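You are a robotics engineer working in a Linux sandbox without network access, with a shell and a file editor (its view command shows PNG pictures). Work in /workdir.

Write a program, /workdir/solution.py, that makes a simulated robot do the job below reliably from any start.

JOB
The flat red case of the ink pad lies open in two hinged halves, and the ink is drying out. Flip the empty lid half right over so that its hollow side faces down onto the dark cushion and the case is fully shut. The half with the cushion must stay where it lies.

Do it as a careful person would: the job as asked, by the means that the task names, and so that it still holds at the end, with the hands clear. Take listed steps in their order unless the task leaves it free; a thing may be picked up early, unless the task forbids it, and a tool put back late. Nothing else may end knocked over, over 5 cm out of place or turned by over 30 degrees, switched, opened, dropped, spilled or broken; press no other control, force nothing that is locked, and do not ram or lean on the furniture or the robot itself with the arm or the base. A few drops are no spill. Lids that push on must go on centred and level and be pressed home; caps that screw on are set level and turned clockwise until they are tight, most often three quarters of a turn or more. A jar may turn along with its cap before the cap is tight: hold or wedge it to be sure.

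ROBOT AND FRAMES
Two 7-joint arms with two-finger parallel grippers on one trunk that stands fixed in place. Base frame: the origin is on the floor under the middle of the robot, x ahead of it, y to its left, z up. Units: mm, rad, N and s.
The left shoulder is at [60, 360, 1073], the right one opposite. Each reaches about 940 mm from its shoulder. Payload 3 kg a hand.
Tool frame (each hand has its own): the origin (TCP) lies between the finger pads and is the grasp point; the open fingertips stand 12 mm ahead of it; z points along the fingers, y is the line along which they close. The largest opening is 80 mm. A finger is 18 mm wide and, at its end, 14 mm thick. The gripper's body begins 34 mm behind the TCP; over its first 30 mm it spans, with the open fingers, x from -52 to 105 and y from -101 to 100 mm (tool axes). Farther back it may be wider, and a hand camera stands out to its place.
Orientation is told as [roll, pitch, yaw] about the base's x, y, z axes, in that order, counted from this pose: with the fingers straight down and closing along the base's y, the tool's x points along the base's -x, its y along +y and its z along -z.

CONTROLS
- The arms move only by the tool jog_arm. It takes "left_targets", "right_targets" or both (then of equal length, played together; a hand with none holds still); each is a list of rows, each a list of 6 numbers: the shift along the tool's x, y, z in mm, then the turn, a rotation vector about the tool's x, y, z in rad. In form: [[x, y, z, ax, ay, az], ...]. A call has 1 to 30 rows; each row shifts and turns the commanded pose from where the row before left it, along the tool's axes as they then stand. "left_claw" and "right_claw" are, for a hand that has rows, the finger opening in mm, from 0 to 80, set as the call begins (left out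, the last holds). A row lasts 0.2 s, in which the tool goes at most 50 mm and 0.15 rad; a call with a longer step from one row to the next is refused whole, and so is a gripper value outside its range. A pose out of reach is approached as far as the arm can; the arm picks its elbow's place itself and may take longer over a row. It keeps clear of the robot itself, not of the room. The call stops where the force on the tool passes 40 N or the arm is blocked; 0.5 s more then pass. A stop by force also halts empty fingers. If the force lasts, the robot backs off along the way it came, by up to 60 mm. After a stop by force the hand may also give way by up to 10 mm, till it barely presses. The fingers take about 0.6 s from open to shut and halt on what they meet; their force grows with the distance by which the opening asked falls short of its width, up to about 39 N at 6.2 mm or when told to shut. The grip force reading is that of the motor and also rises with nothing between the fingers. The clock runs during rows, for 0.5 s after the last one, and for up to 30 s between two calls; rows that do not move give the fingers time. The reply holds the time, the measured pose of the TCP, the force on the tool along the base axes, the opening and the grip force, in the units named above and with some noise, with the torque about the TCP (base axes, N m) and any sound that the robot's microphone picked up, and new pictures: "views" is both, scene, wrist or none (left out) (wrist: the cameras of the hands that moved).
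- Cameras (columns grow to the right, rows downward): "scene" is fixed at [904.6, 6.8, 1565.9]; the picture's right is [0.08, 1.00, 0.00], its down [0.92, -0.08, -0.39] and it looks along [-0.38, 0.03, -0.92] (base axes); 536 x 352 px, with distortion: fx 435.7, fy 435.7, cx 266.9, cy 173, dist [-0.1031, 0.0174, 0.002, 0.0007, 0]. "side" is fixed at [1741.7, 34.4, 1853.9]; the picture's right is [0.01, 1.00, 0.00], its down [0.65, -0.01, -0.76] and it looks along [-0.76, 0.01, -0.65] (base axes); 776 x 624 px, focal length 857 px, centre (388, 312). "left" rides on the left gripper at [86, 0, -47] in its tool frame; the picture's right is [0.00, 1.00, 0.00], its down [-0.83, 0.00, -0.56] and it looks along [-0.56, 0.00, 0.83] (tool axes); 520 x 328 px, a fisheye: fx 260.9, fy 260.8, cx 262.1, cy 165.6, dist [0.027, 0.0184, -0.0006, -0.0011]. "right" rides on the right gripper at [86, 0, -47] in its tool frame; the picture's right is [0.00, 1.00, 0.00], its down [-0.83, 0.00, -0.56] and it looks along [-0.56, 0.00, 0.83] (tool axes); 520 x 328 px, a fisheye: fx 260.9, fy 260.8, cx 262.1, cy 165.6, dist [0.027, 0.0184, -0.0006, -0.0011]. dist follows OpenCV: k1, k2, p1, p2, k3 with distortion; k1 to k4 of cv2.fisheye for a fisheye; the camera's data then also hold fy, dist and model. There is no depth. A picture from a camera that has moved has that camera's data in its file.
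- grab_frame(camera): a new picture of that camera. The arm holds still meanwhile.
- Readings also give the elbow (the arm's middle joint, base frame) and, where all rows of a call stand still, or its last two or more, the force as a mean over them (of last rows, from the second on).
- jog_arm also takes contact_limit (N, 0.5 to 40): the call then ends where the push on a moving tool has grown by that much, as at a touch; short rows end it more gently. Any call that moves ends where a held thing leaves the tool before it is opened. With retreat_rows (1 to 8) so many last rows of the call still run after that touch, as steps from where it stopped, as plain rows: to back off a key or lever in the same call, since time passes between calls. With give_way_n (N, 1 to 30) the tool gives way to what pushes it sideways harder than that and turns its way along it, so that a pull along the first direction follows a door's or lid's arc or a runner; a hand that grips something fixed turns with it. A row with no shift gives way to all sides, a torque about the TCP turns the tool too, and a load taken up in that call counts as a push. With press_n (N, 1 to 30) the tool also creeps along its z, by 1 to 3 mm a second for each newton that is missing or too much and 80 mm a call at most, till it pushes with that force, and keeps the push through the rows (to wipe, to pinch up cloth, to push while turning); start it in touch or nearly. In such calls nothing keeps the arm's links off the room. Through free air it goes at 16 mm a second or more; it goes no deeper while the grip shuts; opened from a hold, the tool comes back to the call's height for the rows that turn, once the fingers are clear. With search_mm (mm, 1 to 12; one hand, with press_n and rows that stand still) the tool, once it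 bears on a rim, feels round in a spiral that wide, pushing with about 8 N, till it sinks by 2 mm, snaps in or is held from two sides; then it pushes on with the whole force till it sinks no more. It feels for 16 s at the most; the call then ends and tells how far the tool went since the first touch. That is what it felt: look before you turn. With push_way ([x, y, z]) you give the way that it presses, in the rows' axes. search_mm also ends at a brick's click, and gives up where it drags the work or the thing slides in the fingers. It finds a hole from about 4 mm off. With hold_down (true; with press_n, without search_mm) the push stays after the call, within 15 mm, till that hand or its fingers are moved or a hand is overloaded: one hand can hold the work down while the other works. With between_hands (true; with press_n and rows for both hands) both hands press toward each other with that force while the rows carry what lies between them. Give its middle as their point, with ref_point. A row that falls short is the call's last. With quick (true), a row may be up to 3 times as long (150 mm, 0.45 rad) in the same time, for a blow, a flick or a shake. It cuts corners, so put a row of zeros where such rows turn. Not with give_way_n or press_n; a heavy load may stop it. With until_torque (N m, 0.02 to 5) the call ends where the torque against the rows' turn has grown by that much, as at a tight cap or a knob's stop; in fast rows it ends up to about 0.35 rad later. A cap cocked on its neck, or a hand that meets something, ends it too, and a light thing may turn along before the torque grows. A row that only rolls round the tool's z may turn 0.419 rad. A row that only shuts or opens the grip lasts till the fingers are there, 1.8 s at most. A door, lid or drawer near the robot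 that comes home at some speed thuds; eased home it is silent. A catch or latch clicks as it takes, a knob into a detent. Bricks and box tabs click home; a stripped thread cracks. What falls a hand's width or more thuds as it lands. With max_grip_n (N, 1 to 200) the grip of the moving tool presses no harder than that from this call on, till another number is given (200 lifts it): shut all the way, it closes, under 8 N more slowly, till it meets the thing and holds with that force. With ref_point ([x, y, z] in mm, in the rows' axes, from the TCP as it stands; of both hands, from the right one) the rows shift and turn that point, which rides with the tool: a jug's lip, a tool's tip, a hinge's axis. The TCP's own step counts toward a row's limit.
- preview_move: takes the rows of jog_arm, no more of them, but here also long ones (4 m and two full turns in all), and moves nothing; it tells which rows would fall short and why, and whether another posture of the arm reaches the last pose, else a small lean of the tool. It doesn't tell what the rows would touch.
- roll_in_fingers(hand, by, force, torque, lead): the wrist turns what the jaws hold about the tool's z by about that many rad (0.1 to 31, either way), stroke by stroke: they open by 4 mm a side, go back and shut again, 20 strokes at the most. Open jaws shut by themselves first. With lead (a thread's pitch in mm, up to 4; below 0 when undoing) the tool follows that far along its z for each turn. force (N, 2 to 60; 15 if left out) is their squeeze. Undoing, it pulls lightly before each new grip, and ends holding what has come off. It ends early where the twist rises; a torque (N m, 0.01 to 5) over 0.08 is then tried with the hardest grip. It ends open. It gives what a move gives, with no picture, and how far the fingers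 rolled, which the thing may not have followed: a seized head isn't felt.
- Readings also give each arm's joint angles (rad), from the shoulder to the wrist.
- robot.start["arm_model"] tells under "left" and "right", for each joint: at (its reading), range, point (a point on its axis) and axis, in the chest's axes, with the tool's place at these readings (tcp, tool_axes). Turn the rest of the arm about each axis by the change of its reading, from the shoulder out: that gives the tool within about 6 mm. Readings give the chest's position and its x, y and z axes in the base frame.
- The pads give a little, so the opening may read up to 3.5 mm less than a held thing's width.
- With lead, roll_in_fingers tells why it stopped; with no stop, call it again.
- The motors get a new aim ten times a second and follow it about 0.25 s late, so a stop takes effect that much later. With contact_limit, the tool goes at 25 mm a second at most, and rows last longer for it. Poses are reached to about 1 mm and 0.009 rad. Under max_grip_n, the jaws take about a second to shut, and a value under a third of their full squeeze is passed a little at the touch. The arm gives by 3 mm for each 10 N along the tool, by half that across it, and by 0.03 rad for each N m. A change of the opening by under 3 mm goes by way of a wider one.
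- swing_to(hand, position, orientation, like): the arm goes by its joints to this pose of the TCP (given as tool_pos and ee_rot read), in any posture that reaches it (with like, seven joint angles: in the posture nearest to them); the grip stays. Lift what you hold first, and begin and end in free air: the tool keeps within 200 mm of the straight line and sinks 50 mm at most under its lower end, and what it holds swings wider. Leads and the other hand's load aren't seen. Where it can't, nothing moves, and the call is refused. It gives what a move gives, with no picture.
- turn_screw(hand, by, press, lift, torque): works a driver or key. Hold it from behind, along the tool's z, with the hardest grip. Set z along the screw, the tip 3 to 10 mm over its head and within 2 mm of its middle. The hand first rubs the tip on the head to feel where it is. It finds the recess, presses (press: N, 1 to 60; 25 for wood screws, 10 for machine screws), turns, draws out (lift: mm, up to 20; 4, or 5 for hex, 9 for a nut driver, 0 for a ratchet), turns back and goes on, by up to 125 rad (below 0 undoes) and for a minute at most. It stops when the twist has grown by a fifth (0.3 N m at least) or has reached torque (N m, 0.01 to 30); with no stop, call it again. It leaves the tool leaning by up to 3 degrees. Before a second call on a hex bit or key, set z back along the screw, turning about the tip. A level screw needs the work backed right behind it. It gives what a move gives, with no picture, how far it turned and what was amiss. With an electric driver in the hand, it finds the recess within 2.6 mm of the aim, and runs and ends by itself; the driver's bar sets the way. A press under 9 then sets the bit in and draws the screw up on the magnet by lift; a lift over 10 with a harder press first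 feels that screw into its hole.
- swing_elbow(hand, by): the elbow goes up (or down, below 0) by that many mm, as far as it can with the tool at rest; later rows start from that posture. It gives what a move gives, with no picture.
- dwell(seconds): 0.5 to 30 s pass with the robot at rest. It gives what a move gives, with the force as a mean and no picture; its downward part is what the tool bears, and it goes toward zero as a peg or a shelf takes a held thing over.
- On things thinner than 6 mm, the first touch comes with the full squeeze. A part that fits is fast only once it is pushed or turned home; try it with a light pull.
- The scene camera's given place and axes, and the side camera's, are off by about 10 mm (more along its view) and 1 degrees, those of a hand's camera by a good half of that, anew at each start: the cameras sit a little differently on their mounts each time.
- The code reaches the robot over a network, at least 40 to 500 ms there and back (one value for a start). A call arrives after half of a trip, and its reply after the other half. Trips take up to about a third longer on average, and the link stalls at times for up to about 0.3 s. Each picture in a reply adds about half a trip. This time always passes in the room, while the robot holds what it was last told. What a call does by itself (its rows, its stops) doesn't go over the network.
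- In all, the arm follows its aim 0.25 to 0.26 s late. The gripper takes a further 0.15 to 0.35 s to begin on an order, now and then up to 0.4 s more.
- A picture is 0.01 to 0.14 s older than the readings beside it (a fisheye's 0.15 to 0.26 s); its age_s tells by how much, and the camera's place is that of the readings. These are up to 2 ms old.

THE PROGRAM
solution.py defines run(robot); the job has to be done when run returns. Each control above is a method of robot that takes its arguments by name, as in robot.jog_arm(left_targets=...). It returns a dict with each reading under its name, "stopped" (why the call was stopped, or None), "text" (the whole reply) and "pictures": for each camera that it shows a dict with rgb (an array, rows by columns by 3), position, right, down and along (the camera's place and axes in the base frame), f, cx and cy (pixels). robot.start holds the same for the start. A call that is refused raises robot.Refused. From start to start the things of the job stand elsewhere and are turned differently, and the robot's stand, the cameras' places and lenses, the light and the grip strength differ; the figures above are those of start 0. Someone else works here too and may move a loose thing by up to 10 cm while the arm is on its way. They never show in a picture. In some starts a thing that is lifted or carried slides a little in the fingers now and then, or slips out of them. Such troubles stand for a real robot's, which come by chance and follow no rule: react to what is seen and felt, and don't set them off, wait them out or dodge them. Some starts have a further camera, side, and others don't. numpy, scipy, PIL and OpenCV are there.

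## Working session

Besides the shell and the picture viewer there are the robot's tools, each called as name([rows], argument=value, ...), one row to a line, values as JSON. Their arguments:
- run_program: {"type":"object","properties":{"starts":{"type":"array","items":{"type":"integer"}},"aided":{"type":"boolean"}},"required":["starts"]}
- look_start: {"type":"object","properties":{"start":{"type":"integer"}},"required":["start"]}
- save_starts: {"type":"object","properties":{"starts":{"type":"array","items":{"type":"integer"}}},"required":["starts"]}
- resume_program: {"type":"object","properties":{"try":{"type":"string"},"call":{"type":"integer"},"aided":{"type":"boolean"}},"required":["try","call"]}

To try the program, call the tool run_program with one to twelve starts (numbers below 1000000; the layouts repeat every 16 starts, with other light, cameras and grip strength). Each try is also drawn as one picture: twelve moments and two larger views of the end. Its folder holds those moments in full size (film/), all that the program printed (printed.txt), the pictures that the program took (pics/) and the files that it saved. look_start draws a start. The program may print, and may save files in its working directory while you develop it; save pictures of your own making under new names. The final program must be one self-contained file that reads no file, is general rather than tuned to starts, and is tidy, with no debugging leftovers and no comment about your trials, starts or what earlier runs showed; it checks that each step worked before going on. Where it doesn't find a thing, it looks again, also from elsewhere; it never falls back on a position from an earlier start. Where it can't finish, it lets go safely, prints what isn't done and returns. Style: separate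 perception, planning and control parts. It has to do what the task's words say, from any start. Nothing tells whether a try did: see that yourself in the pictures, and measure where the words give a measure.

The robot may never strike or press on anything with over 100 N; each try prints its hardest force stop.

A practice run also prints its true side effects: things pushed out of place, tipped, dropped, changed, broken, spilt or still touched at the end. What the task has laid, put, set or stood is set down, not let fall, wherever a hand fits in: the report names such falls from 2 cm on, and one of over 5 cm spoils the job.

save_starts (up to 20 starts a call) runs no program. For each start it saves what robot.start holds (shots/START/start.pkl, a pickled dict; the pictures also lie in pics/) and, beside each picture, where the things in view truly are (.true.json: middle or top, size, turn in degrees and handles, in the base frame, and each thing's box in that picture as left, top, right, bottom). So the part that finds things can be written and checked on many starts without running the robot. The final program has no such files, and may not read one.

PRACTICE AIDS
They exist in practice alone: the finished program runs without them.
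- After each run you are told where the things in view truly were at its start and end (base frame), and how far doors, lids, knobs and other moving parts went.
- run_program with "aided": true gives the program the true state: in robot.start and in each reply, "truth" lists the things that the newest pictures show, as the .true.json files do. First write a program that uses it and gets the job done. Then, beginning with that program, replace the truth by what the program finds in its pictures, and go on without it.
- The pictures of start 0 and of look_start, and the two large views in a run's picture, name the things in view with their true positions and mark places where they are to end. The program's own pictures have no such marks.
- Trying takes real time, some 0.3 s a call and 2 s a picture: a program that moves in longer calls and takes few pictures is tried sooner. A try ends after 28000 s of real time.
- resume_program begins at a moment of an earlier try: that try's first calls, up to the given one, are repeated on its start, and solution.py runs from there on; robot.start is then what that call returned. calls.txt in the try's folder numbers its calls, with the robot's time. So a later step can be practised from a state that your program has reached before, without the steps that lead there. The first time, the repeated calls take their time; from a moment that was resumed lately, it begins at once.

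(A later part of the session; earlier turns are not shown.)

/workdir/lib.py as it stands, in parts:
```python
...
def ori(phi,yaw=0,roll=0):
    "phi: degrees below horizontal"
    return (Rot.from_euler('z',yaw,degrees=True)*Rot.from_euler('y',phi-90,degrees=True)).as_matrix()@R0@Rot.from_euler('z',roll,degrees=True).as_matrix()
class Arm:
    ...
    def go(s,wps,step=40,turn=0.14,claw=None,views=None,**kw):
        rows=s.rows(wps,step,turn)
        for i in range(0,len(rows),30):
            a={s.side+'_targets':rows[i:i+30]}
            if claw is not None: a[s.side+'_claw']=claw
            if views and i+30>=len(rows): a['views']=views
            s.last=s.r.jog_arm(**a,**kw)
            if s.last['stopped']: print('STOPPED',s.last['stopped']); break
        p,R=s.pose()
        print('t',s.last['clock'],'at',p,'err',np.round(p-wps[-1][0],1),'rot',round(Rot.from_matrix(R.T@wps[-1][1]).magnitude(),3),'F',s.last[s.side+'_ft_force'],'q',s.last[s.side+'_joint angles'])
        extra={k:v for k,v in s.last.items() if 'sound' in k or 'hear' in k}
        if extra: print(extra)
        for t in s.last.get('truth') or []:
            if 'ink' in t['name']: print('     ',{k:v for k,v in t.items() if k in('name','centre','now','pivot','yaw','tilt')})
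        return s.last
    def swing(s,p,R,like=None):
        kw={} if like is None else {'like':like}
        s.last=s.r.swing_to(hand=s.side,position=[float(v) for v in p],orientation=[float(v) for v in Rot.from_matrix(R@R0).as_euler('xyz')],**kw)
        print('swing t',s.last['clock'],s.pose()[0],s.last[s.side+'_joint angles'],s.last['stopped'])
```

View /workdir/m.png

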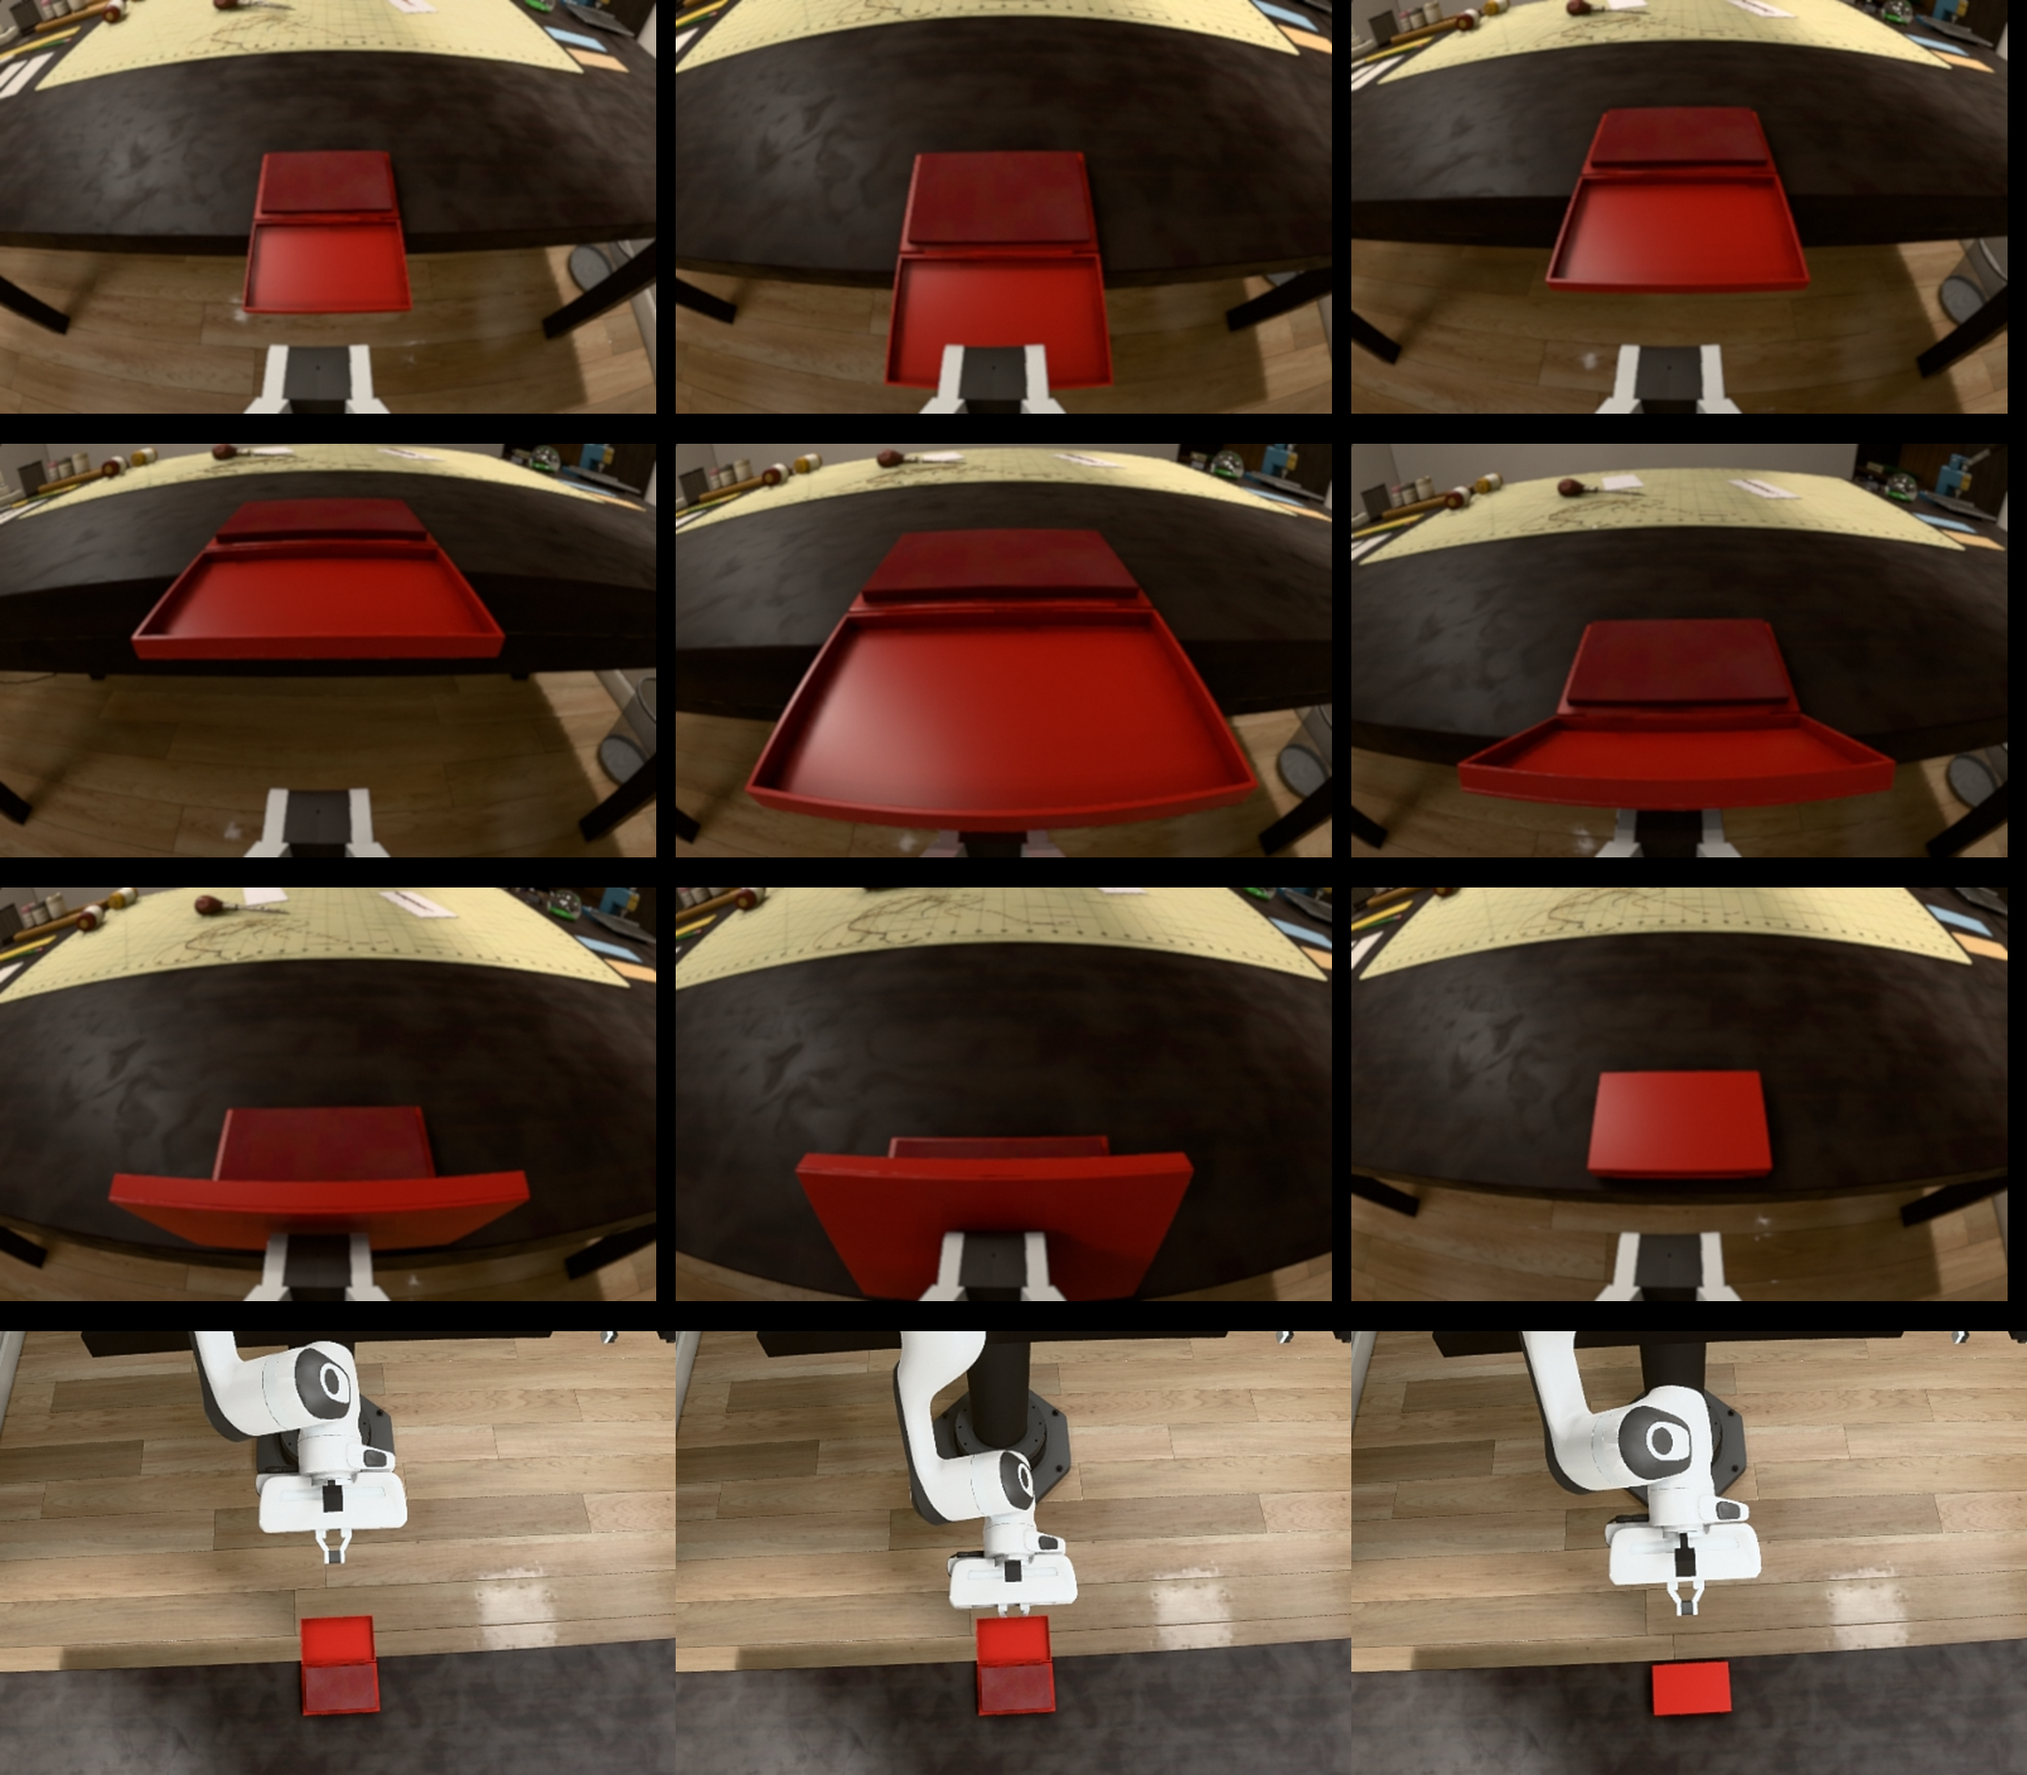

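```bash
cd /workdir; sed -e "s/^        print('t',/        if 0: print('t',/" -e "s/^        for t in s.last.get('truth') or \[\]:/        for t in []:/" lib.py > solution.py; cat >> solution.py <<'E'
def run(robot):
    def tr(r):
        return [(t['centre'],t.get('now',t.get('yaw'))) for t in r.get('truth') or [] if 'ink' in t['name']]
    H=np.array([t for t in robot.start['truth'] if t['name']=='ink pad lid'][0]['pivot'])
    side='right' if H[1]<=0 else 'left'; sg=-1 if side=='right' else 1
    o=Arm(robot,'left' if side=='right' else 'right')
    o.go([([480,-sg*430,1030],ori(90))])
    a=Arm(robot,side); a.last=o.last
    a.swing(H+[-130,0,110],ori(20,0,180),[0.8,1.0,-0.2,1.5,-2.25,0.7,-0.2])
    a.go([(H+[-130,0,110],ori(20,0,180))]*2,claw=0,views='wrist')
    a.go([(H+[-120,0,20],ori(10,0,180))]*3,views='wrist')
    a.go([(H+[-110,0,-35],ori(5,0,180))]*3,views='wrist')
    print(tr(a.last))
    rng=np.random.default_rng(int(robot.start['pictures']['scene']['rgb'].sum()))
    off=rng.choice([-8,8],3); print('offset',off)
    G=H+off
    def at(th,r=55):
        R=ori(np.interp(th,[0,30,130],[5,5,25]),0,180)
        C=G+[-r*np.cos(np.radians(th)),0,r*np.sin(np.radians(th))]
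        return (C-R@[9,0,12],R)
    a.go([at(-28)],step=15)
    a.go([at(t) for t in range(-25,60,5)],views='wrist'); print(tr(a.last))
    a.go([at(t) for t in range(60,136,5)],views='wrist'); print(tr(a.last))
    a.go([(H+[-30,0,75],ori(25,0,180)),(H+[-90,0,60],ori(20,0,180))]+[(H+[-90,0,60],ori(20,0,180))]*2,views='wrist')
    a.go([(H+[-90,0,-25],ori(5,0,180))]*3,views='wrist')
E
```

```text
(no output)
```

run_program(starts=[1,2,3,4,5,6,7,8,9,10,12,14], aided=true)

```text
start 1: the program ran to its end; ended at 24 s after 10 calls; force stops 0; side effects: none; picture: runs/005_start1/film.png
truly, at the start (base frame, mm): ink pad lid middle [713.0, -50.0, 762.0], turned to 179.0 degrees (shut 0.0, open 179.0); ink pad middle [785.0, -50.0, 767.0], turned 90.0 degrees
truly, at the end (base frame, mm): ink pad lid middle [786.0, -50.0, 774.0], turned to -0.0 degrees (shut 0.0, open 179.0); ink pad middle [786.0, -50.0, 767.0], turned 90.0 degrees
truly, parts that move: ink pad lid turns from 0 (shut) to 179 (open) degrees: 179 at the start, -0 to 179 on the way, -0 at the end
swing t 5.9 [619.1 -49.5 877.5] [0.902, 0.496, -0.298, 2.131, -2.288, 0.73, -0.309] None
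[([713.0, -50.0, 762.0], 179.0), ([785.0, -50.0, 767.0], 90.0)]
offset [ 8 -8 -8]
[([730.0, -50.0, 799.0], 111.8), ([786.0, -50.0, 767.0], 90.0)]
{'heard': 'thud'}
[([786.0, -50.0, 774.0], -0.0), ([786.0, -50.0, 767.0], 90.0)]

start 2: the program ran to its end; ended at 24 s after 10 calls; force stops 0; side effects: none; picture: runs/005_start2/film.png
truly, at the start (base frame, mm): ink pad lid middle [763.0, -50.0, 762.0], turned to 179.0 degrees (shut 0.0, open 179.0); ink pad middle [835.0, -50.0, 767.0], turned 90.0 degrees
truly, at the end (base frame, mm): ink pad lid middle [836.0, -50.0, 774.0], turned to -0.0 degrees (shut 0.0, open 179.0); ink pad middle [836.0, -50.0, 767.0], turned 90.0 degrees
truly, parts that move: ink pad lid turns from 0 (shut) to 179 (open) degrees: 179 at the start, -0 to 179 on the way, -0 at the end
swing t 6.1 [668.7 -50.3 877.8] [0.819, 0.583, -0.284, 1.976, -2.309, 0.66, -0.335] None
[([763.0, -50.0, 762.0], 179.0), ([835.0, -50.0, 767.0], 90.0)]
offset [-8 -8 -8]
[([773.0, -50.0, 792.0], 127.9), ([836.0, -50.0, 767.0], 90.0)]
{'heard': 'thud'}
[([836.0, -50.0, 774.0], -0.0), ([836.0, -50.0, 767.0], 90.0)]

start 3: the program ran to its end; ended at 23 s after 10 calls; force stops 0; side effects: none; picture: runs/005_start3/film.png
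truly, at the start (base frame, mm): ink pad lid middle [713.0, -50.0, 762.0], turned to 179.0 degrees (shut 0.0, open 179.0); ink pad middle [785.0, -50.0, 767.0], turned 90.0 degrees
truly, at the end (base frame, mm): ink pad lid middle [786.0, -50.0, 774.0], turned to -0.0 degrees (shut 0.0, open 179.0); ink pad middle [786.0, -50.0, 767.0], turned 90.0 degrees; curved needle middle [1048.0, 51.0, 763.0], turned 84.0 degrees
truly, parts that move: ink pad lid turns from 0 (shut) to 179 (open) degrees: 179 at the start, -0 to 179 on the way, -0 at the end
swing t 6.0 [618.6 -49.7 877.9] [0.89, 0.492, -0.286, 2.135, -2.29, 0.737, -0.314] None
[([713.0, -50.0, 762.0], 179.0), ([785.0, -50.0, 767.0], 90.0)]
offset [ 8  8 -8]
[([730.0, -50.0, 798.0], 112.8), ([786.0, -50.0, 767.0], 90.0)]
{'heard': 'thud'}
[([786.0, -50.0, 774.0], -0.0), ([786.0, -50.0, 767.0], 90.0)]

start 4: the program ran to its end; ended at 25 s after 10 calls; force stops 0; side effects: none; picture: runs/005_start4/film.png
truly, at the start (base frame, mm): ink pad lid middle [713.0, -50.0, 762.0], turned to 179.0 degrees (shut 0.0, open 179.0); ink pad middle [785.0, -50.0, 767.0], turned 90.0 degrees
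truly, at the end (base frame, mm): ink pad lid middle [786.0, -50.0, 774.0], turned to -0.0 degrees (shut 0.0, open 179.0); ink pad middle [786.0, -50.0, 767.0], turned 90.0 degrees
truly, parts that move: ink pad lid turns from 0 (shut) to 179 (open) degrees: 179 at the start, -0 to 179 on the way, -0 at the end
swing t 6.0 [619.1 -50.1 878.6] [0.897, 0.494, -0.291, 2.133, -2.278, 0.74, -0.321] None
[([713.0, -50.0, 762.0], 179.0), ([785.0, -50.0, 767.0], 90.0)]
offset [ 8  8 -8]
[([729.0, -50.0, 798.0], 114.4), ([786.0, -50.0, 767.0], 90.0)]
{'heard': 'thud'}
[([786.0, -50.0, 774.0], -0.0), ([786.0, -50.0, 767.0], 90.0)]

start 5: the program ran to its end; ended at 28 s after 10 calls; force stops 0; side effects: none; picture: runs/005_start5/film.png
truly, at the start (base frame, mm): ink pad lid middle [763.0, 50.0, 762.0], turned to 179.0 degrees (shut 0.0, open 179.0); ink pad middle [835.0, 50.0, 767.0], turned 90.0 degrees
truly, at the end (base frame, mm): ink pad lid middle [837.0, 50.0, 774.0], turned to -0.0 degrees (shut 0.0, open 179.0); ink pad middle [837.0, 50.0, 767.0], turned 90.0 degrees
truly, parts that move: ink pad lid turns from 0 (shut) to 179 (open) degrees: 179 at the start, -0 to 179 on the way, -0 at the end
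swing t 6.4 [669.4  49.9 878.3] [0.829, 0.585, -0.297, 1.972, -2.302, 0.654, -0.335] None
[([763.0, 50.0, 762.0], 179.0), ([835.0, 50.0, 767.0], 90.0)]
offset [-8  8 -8]
[([773.0, 50.0, 792.0], 128.1), ([836.0, 50.0, 767.0], 90.0)]
{'heard': 'thud'}
[([837.0, 50.0, 774.0], -0.0), ([837.0, 50.0, 767.0], 90.0)]

start 6: the program ran to its end; ended at 25 s after 10 calls; force stops 0; side effects: none; picture: runs/005_start6/film.png
truly, at the start (base frame, mm): ink pad lid middle [763.0, -50.0, 762.0], turned to 179.0 degrees (shut 0.0, open 179.0); ink pad middle [835.0, -50.0, 767.0], turned 90.0 degrees
truly, at the end (base frame, mm): ink pad lid middle [835.0, -50.0, 774.0], turned to -0.0 degrees (shut 0.0, open 179.0); ink pad middle [835.0, -50.0, 767.0], turned 90.0 degrees
truly, parts that move: ink pad lid turns from 0 (shut) to 179 (open) degrees: 179 at the start, -0 to 179 on the way, -0 at the end
swing t 6.5 [668.8 -49.4 877.7] [0.834, 0.586, -0.302, 1.972, -2.304, 0.651, -0.332] None
[([763.0, -50.0, 762.0], 179.0), ([835.0, -50.0, 767.0], 90.0)]
offset [-8  8  8]
[([777.0, -50.0, 796.0], 118.6), ([835.0, -50.0, 767.0], 90.0)]
{'heard': 'thud'}
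[([835.0, -50.0, 774.0], -0.0), ([835.0, -50.0, 767.0], 90.0)]

start 7: the program ran to its end; ended at 25 s after 10 calls; force stops 0; side effects: none; picture: runs/005_start7/film.png
truly, at the start (base frame, mm): ink pad lid middle [763.0, -50.0, 762.0], turned to 179.0 degrees (shut 0.0, open 179.0); ink pad middle [835.0, -50.0, 767.0], turned 90.0 degrees
truly, at the end (base frame, mm): ink pad lid middle [835.0, -50.0, 774.0], turned to -0.0 degrees (shut 0.0, open 179.0); ink pad middle [835.0, -50.0, 767.0], turned 90.0 degrees
truly, parts that move: ink pad lid turns from 0 (shut) to 179 (open) degrees: 179 at the start, -0 to 179 on the way, -0 at the end
swing t 6.4 [668.9 -49.9 877.6] [0.834, 0.586, -0.304, 1.972, -2.299, 0.651, -0.337] None
[([763.0, -50.0, 762.0], 179.0), ([835.0, -50.0, 767.0], 90.0)]
offset [-8  8  8]
[([776.0, -50.0, 796.0], 120.0), ([835.0, -50.0, 767.0], 90.0)]
{'heard': 'thud'}
[([835.0, -50.0, 774.0], -0.0), ([835.0, -50.0, 767.0], 90.0)]

start 8: the program ran to its end; ended at 27 s after 10 calls; force stops 0; side effects: none; picture: runs/005_start8/film.png
truly, at the start (base frame, mm): ink pad lid middle [813.0, -50.0, 762.0], turned to 179.0 degrees (shut 0.0, open 179.0)
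truly, at the end (base frame, mm): ink pad lid middle [886.0, -50.0, 774.0], turned to -0.0 degrees (shut 0.0, open 179.0); ink pad middle [886.0, -50.0, 767.0], turned 90.0 degrees
truly, parts that move: ink pad lid turns from 0 (shut) to 179 (open) degrees: 179 at the start, -0 to 179 on the way, -0 at the end
swing t 7.1 [719.  -50.2 878. ] [0.777, 0.688, -0.312, 1.796, -2.292, 0.572, -0.365] None
[([813.0, -50.0, 762.0], 179.0), ([885.0, -50.0, 767.0], 90.0)]
offset [-8  8 -8]
[([823.0, -50.0, 792.0], 128.4), ([886.0, -50.0, 767.0], 90.0)]
{'heard': 'thud'}
[([886.0, -50.0, 774.0], -0.0), ([886.0, -50.0, 767.0], 90.0)]

start 9: the program ran to its end; ended at 24 s after 10 calls; force stops 0; side effects: none; picture: runs/005_start9/film.png
truly, at the start (base frame, mm): ink pad lid middle [713.0, 0.0, 762.0], turned to 179.0 degrees (shut 0.0, open 179.0); ink pad middle [785.0, 0.0, 767.0], turned 90.0 degrees
truly, at the end (base frame, mm): ink pad lid middle [785.0, 0.0, 774.0], turned to -0.0 degrees (shut 0.0, open 179.0); ink pad middle [785.0, 0.0, 767.0], turned 90.0 degrees
truly, parts that move: ink pad lid turns from 0 (shut) to 179 (open) degrees: 179 at the start, -0 to 179 on the way, -0 at the end
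swing t 5.5 [6.191e+02 4.000e-01 8.783e+02] [0.929, 0.552, -0.26, 2.033, -2.164, 0.738, -0.401] None
[([713.0, 0.0, 762.0], 179.0), ([785.0, 0.0, 767.0], 90.0)]
offset [-8 -8  8]
[([727.0, 0.0, 796.0], 118.4), ([785.0, 0.0, 767.0], 90.0)]
{'heard': 'thud'}
[([785.0, 0.0, 774.0], -0.0), ([785.0, 0.0, 767.0], 90.0)]

start 10: the program ran to its end; ended at 23 s after 10 calls; force stops 0; side effects: none; picture: runs/005_start10/film.png
truly, at the start (base frame, mm): ink pad lid middle [713.0, 0.0, 762.0], turned to 179.0 degrees (shut 0.0, open 179.0); ink pad middle [785.0, 0.0, 767.0], turned 90.0 degrees
truly, at the end (base frame, mm): ink pad lid middle [785.0, 0.0, 774.0], turned to -0.0 degrees (shut 0.0, open 179.0); ink pad middle [785.0, 0.0, 767.0], turned 90.0 degrees
truly, parts that move: ink pad lid turns from 0 (shut) to 179 (open) degrees: 179 at the start, -0 to 179 on the way, -0 at the end
swing t 5.6 [6.188e+02 4.000e-01 8.776e+02] [0.922, 0.552, -0.251, 2.035, -2.166, 0.745, -0.405] None
[([713.0, 0.0, 762.0], 179.0), ([785.0, 0.0, 767.0], 90.0)]
offset [-8  8  8]
[([726.0, 0.0, 796.0], 119.1), ([785.0, 0.0, 767.0], 90.0)]
{'heard': 'thud'}
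[([785.0, 0.0, 774.0], -0.0), ([785.0, 0.0, 767.0], 90.0)]

start 12: the program ran to its end; ended at 24 s after 10 calls; force stops 0; side effects: none; picture: runs/005_start12/film.png
truly, at the start (base frame, mm): ink pad lid middle [763.0, 50.0, 762.0], turned to 179.0 degrees (shut 0.0, open 179.0); ink pad middle [835.0, 50.0, 767.0], turned 90.0 degrees
truly, at the end (base frame, mm): ink pad lid middle [835.0, 50.0, 774.0], turned to -0.0 degrees (shut 0.0, open 179.0); ink pad middle [835.0, 50.0, 767.0], turned 90.0 degrees
truly, parts that move: ink pad lid turns from 0 (shut) to 179 (open) degrees: 179 at the start, -0 to 179 on the way, -0 at the end
swing t 6.3 [669.1  50.2 878.1] [0.834, 0.586, -0.304, 1.972, -2.304, 0.651, -0.33] None
[([763.0, 50.0, 762.0], 179.0), ([835.0, 50.0, 767.0], 90.0)]
offset [-8 -8  8]
[([776.0, 50.0, 796.0], 119.9), ([835.0, 50.0, 767.0], 90.0)]
{'heard': 'thud'}
[([835.0, 50.0, 774.0], -0.0), ([835.0, 50.0, 767.0], 90.0)]

start 14: the program ran to its end; ended at 25 s after 10 calls; force stops 0; side effects: none; picture: runs/005_start14/film.png
truly, at the start (base frame, mm): ink pad lid middle [813.0, 50.0, 762.0], turned to 179.0 degrees (shut 0.0, open 179.0); ink pad middle [885.0, 50.0, 767.0], turned 90.0 degrees
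truly, at the end (base frame, mm): ink pad lid middle [886.0, 50.0, 774.0], turned to -0.0 degrees (shut 0.0, open 179.0); ink pad middle [886.0, 50.0, 767.0], turned 90.0 degrees
truly, parts that move: ink pad lid turns from 0 (shut) to 179 (open) degrees: 179 at the start, -0 to 179 on the way, -0 at the end
swing t 6.1 [719.1  50.3 877.6] [0.777, 0.689, -0.312, 1.794, -2.299, 0.569, -0.361] None
[([813.0, 50.0, 762.0], 179.0), ([885.0, 50.0, 767.0], 90.0)]
offset [ 8 -8 -8]
[([830.0, 49.0, 798.0], 114.5), ([886.0, 50.0, 767.0], 90.0)]
{'heard': 'thud'}
[([886.0, 50.0, 774.0], -0.0), ([886.0, 50.0, 767.0], 90.0)]
```

save_starts(starts=[100,101,102,103,104,105,106,107,108,109,110,111,112,113,114,115,116,117,118,119])

```text
shots/100: start.pkl, pics/000_scene.true.json, pics/000_right.true.json, pics/000_left.true.json, pics/000_side.true.json
shots/101: start.pkl, pics/000_scene.true.json, pics/000_right.true.json, pics/000_left.true.json, pics/000_side.true.json
shots/102: start.pkl, pics/000_scene.true.json, pics/000_right.true.json, pics/000_left.true.json, pics/000_side.true.json
shots/103: start.pkl, pics/000_scene.true.json, pics/000_right.true.json, pics/000_left.true.json, pics/000_side.true.json
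shots/104: start.pkl, pics/000_scene.true.json, pics/000_right.true.json, pics/000_left.true.json, pics/000_side.true.json
shots/105: start.pkl, pics/000_scene.true.json, pics/000_right.true.json, pics/000_left.true.json, pics/000_side.true.json
shots/106: start.pkl, pics/000_scene.true.json, pics/000_right.true.json, pics/000_left.true.json, pics/000_side.true.json
shots/107: start.pkl, pics/000_scene.true.json, pics/000_right.true.json, pics/000_left.true.json, pics/000_side.true.json
shots/108: start.pkl, pics/000_scene.true.json, pics/000_right.true.json, pics/000_left.true.json, pics/000_side.true.json
shots/109: start.pkl, pics/000_scene.true.json, pics/000_right.true.json, pics/000_left.true.json, pics/000_side.true.json
shots/110: start.pkl, pics/000_scene.true.json, pics/000_right.true.json, pics/000_left.true.json, pics/000_side.true.json
shots/111: start.pkl, pics/000_scene.true.json, pics/000_right.true.json, pics/000_left.true.json, pics/000_side.true.json
shots/112: start.pkl, pics/000_scene.true.json, pics/000_right.true.json, pics/000_left.true.json, pics/000_side.true.json
shots/113: start.pkl, pics/000_scene.true.json, pics/000_right.true.json, pics/000_left.true.json, pics/000_side.true.json
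shots/114: start.pkl, pics/000_scene.true.json, pics/000_right.true.json, pics/000_left.true.json, pics/000_side.true.json
shots/115: start.pkl, pics/000_scene.true.json, pics/000_right.true.json, pics/000_left.true.json, pics/000_side.true.json
shots/116: start.pkl, pics/000_scene.true.json, pics/000_right.true.json, pics/000_left.true.json, pics/000_side.true.json
shots/117: start.pkl, pics/000_scene.true.json, pics/000_right.true.json, pics/000_left.true.json, pics/000_side.true.json
shots/118: start.pkl, pics/000_scene.true.json, pics/000_right.true.json, pics/000_left.true.json, pics/000_side.true.json
shots/119: start.pkl, pics/000_scene.true.json, pics/000_right.true.json, pics/000_left.true.json, pics/000_side.true.json
```

save_starts(starts=[120,121,122,123,124,125,126,127,128,129,130,131,132,133,134,135,136,137,138,139])

```text
shots/120: start.pkl, pics/000_scene.true.json, pics/000_right.true.json, pics/000_left.true.json, pics/000_side.true.json
shots/121: start.pkl, pics/000_scene.true.json, pics/000_right.true.json, pics/000_left.true.json, pics/000_side.true.json
shots/122: start.pkl, pics/000_scene.true.json, pics/000_right.true.json, pics/000_left.true.json, pics/000_side.true.json
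shots/123: start.pkl, pics/000_scene.true.json, pics/000_right.true.json, pics/000_left.true.json, pics/000_side.true.json
shots/124: start.pkl, pics/000_scene.true.json, pics/000_right.true.json, pics/000_left.true.json, pics/000_side.true.json
shots/125: start.pkl, pics/000_scene.true.json, pics/000_right.true.json, pics/000_left.true.json, pics/000_side.true.json
shots/126: start.pkl, pics/000_scene.true.json, pics/000_right.true.json, pics/000_left.true.json, pics/000_side.true.json
shots/127: start.pkl, pics/000_scene.true.json, pics/000_right.true.json, pics/000_left.true.json, pics/000_side.true.json
shots/128: start.pkl, pics/000_scene.true.json, pics/000_right.true.json, pics/000_left.true.json, pics/000_side.true.json
shots/129: start.pkl, pics/000_scene.true.json, pics/000_right.true.json, pics/000_left.true.json, pics/000_side.true.json
shots/130: start.pkl, pics/000_scene.true.json, pics/000_right.true.json, pics/000_left.true.json, pics/000_side.true.json
shots/131: start.pkl, pics/000_scene.true.json, pics/000_right.true.json, pics/000_left.true.json, pics/000_side.true.json
shots/132: start.pkl, pics/000_scene.true.json, pics/000_right.true.json, pics/000_left.true.json, pics/000_side.true.json
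shots/133: start.pkl, pics/000_scene.true.json, pics/000_right.true.json, pics/000_left.true.json, pics/000_side.true.json
shots/134: start.pkl, pics/000_scene.true.json, pics/000_right.true.json, pics/000_left.true.json, pics/000_side.true.json
shots/135: start.pkl, pics/000_scene.true.json, pics/000_right.true.json, pics/000_left.true.json, pics/000_side.true.json
shots/136: start.pkl, pics/000_scene.true.json, pics/000_right.true.json, pics/000_left.true.json, pics/000_side.true.json
shots/137: start.pkl, pics/000_scene.true.json, pics/000_right.true.json, pics/000_left.true.json, pics/000_side.true.json
shots/138: start.pkl, pics/000_scene.true.json, pics/000_right.true.json, pics/000_left.true.json, pics/000_side.true.json
shots/139: start.pkl, pics/000_scene.true.json, pics/000_right.true.json, pics/000_left.true.json, pics/000_side.true.json
```

save_starts(starts=[140,141,142,143,144,145,146,147,148,149,150,151,152,153,154,155,156,157,158,159])

```text
shots/140: start.pkl, pics/000_scene.true.json, pics/000_right.true.json, pics/000_left.true.json, pics/000_side.true.json
shots/141: start.pkl, pics/000_scene.true.json, pics/000_right.true.json, pics/000_left.true.json, pics/000_side.true.json
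shots/142: start.pkl, pics/000_scene.true.json, pics/000_right.true.json, pics/000_left.true.json, pics/000_side.true.json
shots/143: start.pkl, pics/000_scene.true.json, pics/000_right.true.json, pics/000_left.true.json, pics/000_side.true.json
shots/144: start.pkl, pics/000_scene.true.json, pics/000_right.true.json, pics/000_left.true.json, pics/000_side.true.json
shots/145: start.pkl, pics/000_scene.true.json, pics/000_right.true.json, pics/000_left.true.json, pics/000_side.true.json
shots/146: start.pkl, pics/000_scene.true.json, pics/000_right.true.json, pics/000_left.true.json, pics/000_side.true.json
shots/147: start.pkl, pics/000_scene.true.json, pics/000_right.true.json, pics/000_left.true.json, pics/000_side.true.json
shots/148: start.pkl, pics/000_scene.true.json, pics/000_right.true.json, pics/000_left.true.json, pics/000_side.true.json
shots/149: start.pkl, pics/000_scene.true.json, pics/000_right.true.json, pics/000_left.true.json, pics/000_side.true.json
shots/150: start.pkl, pics/000_scene.true.json, pics/000_right.true.json, pics/000_left.true.json, pics/000_side.true.json
shots/151: start.pkl, pics/000_scene.true.json, pics/000_right.true.json, pics/000_left.true.json, pics/000_side.true.json
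shots/152: start.pkl, pics/000_scene.true.json, pics/000_right.true.json, pics/000_left.true.json, pics/000_side.true.json
shots/153: start.pkl, pics/000_scene.true.json, pics/000_right.true.json, pics/000_left.true.json, pics/000_side.true.json
shots/154: start.pkl, pics/000_scene.true.json, pics/000_right.true.json, pics/000_left.true.json, pics/000_side.true.json
shots/155: start.pkl, pics/000_scene.true.json, pics/000_right.true.json, pics/000_left.true.json, pics/000_side.true.json
shots/156: start.pkl, pics/000_scene.true.json, pics/000_right.true.json, pics/000_left.true.json, pics/000_side.true.json
shots/157: start.pkl, pics/000_scene.true.json, pics/000_right.true.json, pics/000_left.true.json, pics/000_side.true.json
shots/158: start.pkl, pics/000_scene.true.json, pics/000_right.true.json, pics/000_left.true.json, pics/000_side.true.json
shots/159: start.pkl, pics/000_scene.true.json, pics/000_right.true.json, pics/000_left.true.json, pics/000_side.true.json
```

```bash
cd /workdir; cat > red.py <<'E'
import numpy as np,cv2,glob
from PIL import Image
def red(rgb):
    r,g,b=cv2.GaussianBlur(rgb.astype(np.float32),(0,0),0.7).transpose(2,0,1)
    return (r-g-np.abs(g-b))/(r+g+b+40)
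fs=[f'runs/005_start{i}/pics/' for i in (1,2,5,6,7,8,9,12)]
rows=[]
for d in fs:
    p=[f for f in sorted(glob.glob(d+'*.png')) if '000' not in f.split('/')[-1]]
    row=[]
    for f in (p[0],p[-2]):
        im=np.array(Image.open(f).convert('RGB')); h=cv2.applyColorMap(np.clip(red(im)*512,0,255).astype(np.uint8),cv2.COLORMAP_JET)[...,::-1]
        row+= [im,h]
    rows.append(np.hstack(row))
Image.fromarray(np.vstack(rows)).resize((1560,1968)).save('m.png')
E
python3 red.py; python3 - <<'E'
import pickle,glob,json,collections
c=collections.Counter()
for d in glob.glob('/workdir/shots/*'):
    s=pickle.load(open(d+'/start.pkl','rb')); c[tuple(s['pictures'])]+=1
    t=json.load(open(d+'/pics/000_scene.true.json'))['things']
    c[str([(x.get('pivot'),x.get('axis'),x.get('now')) for x in t if 'lid' in x['name']])]+=1
for k,v in c.items(): print(k,v)
E
```

```text
('scene', 'right', 'left', 'side') 76
[([749.0, -50.0, 768.0], [0.0, -1.0, 0.0], 179.0)] 13
[([849.0, 50.0, 768.0], [0.0, -1.0, 0.0], 179.0)] 10
[([749.0, 0.0, 768.0], [0.0, -1.0, 0.0], 179.0)] 14
[([799.0, -50.0, 768.0], [0.0, -1.0, 0.0], 179.0)] 14
[([799.0, 50.0, 768.0], [0.0, -1.0, 0.0], 179.0)] 10
[([799.0, 0.0, 768.0], [0.0, -1.0, 0.0], 179.0)] 5
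[([849.0, -50.0, 768.0], [0.0, -1.0, 0.0], 179.0)] 5
[([849.0, 0.0, 768.0], [0.0, -1.0, 0.0], 179.0)] 5
```

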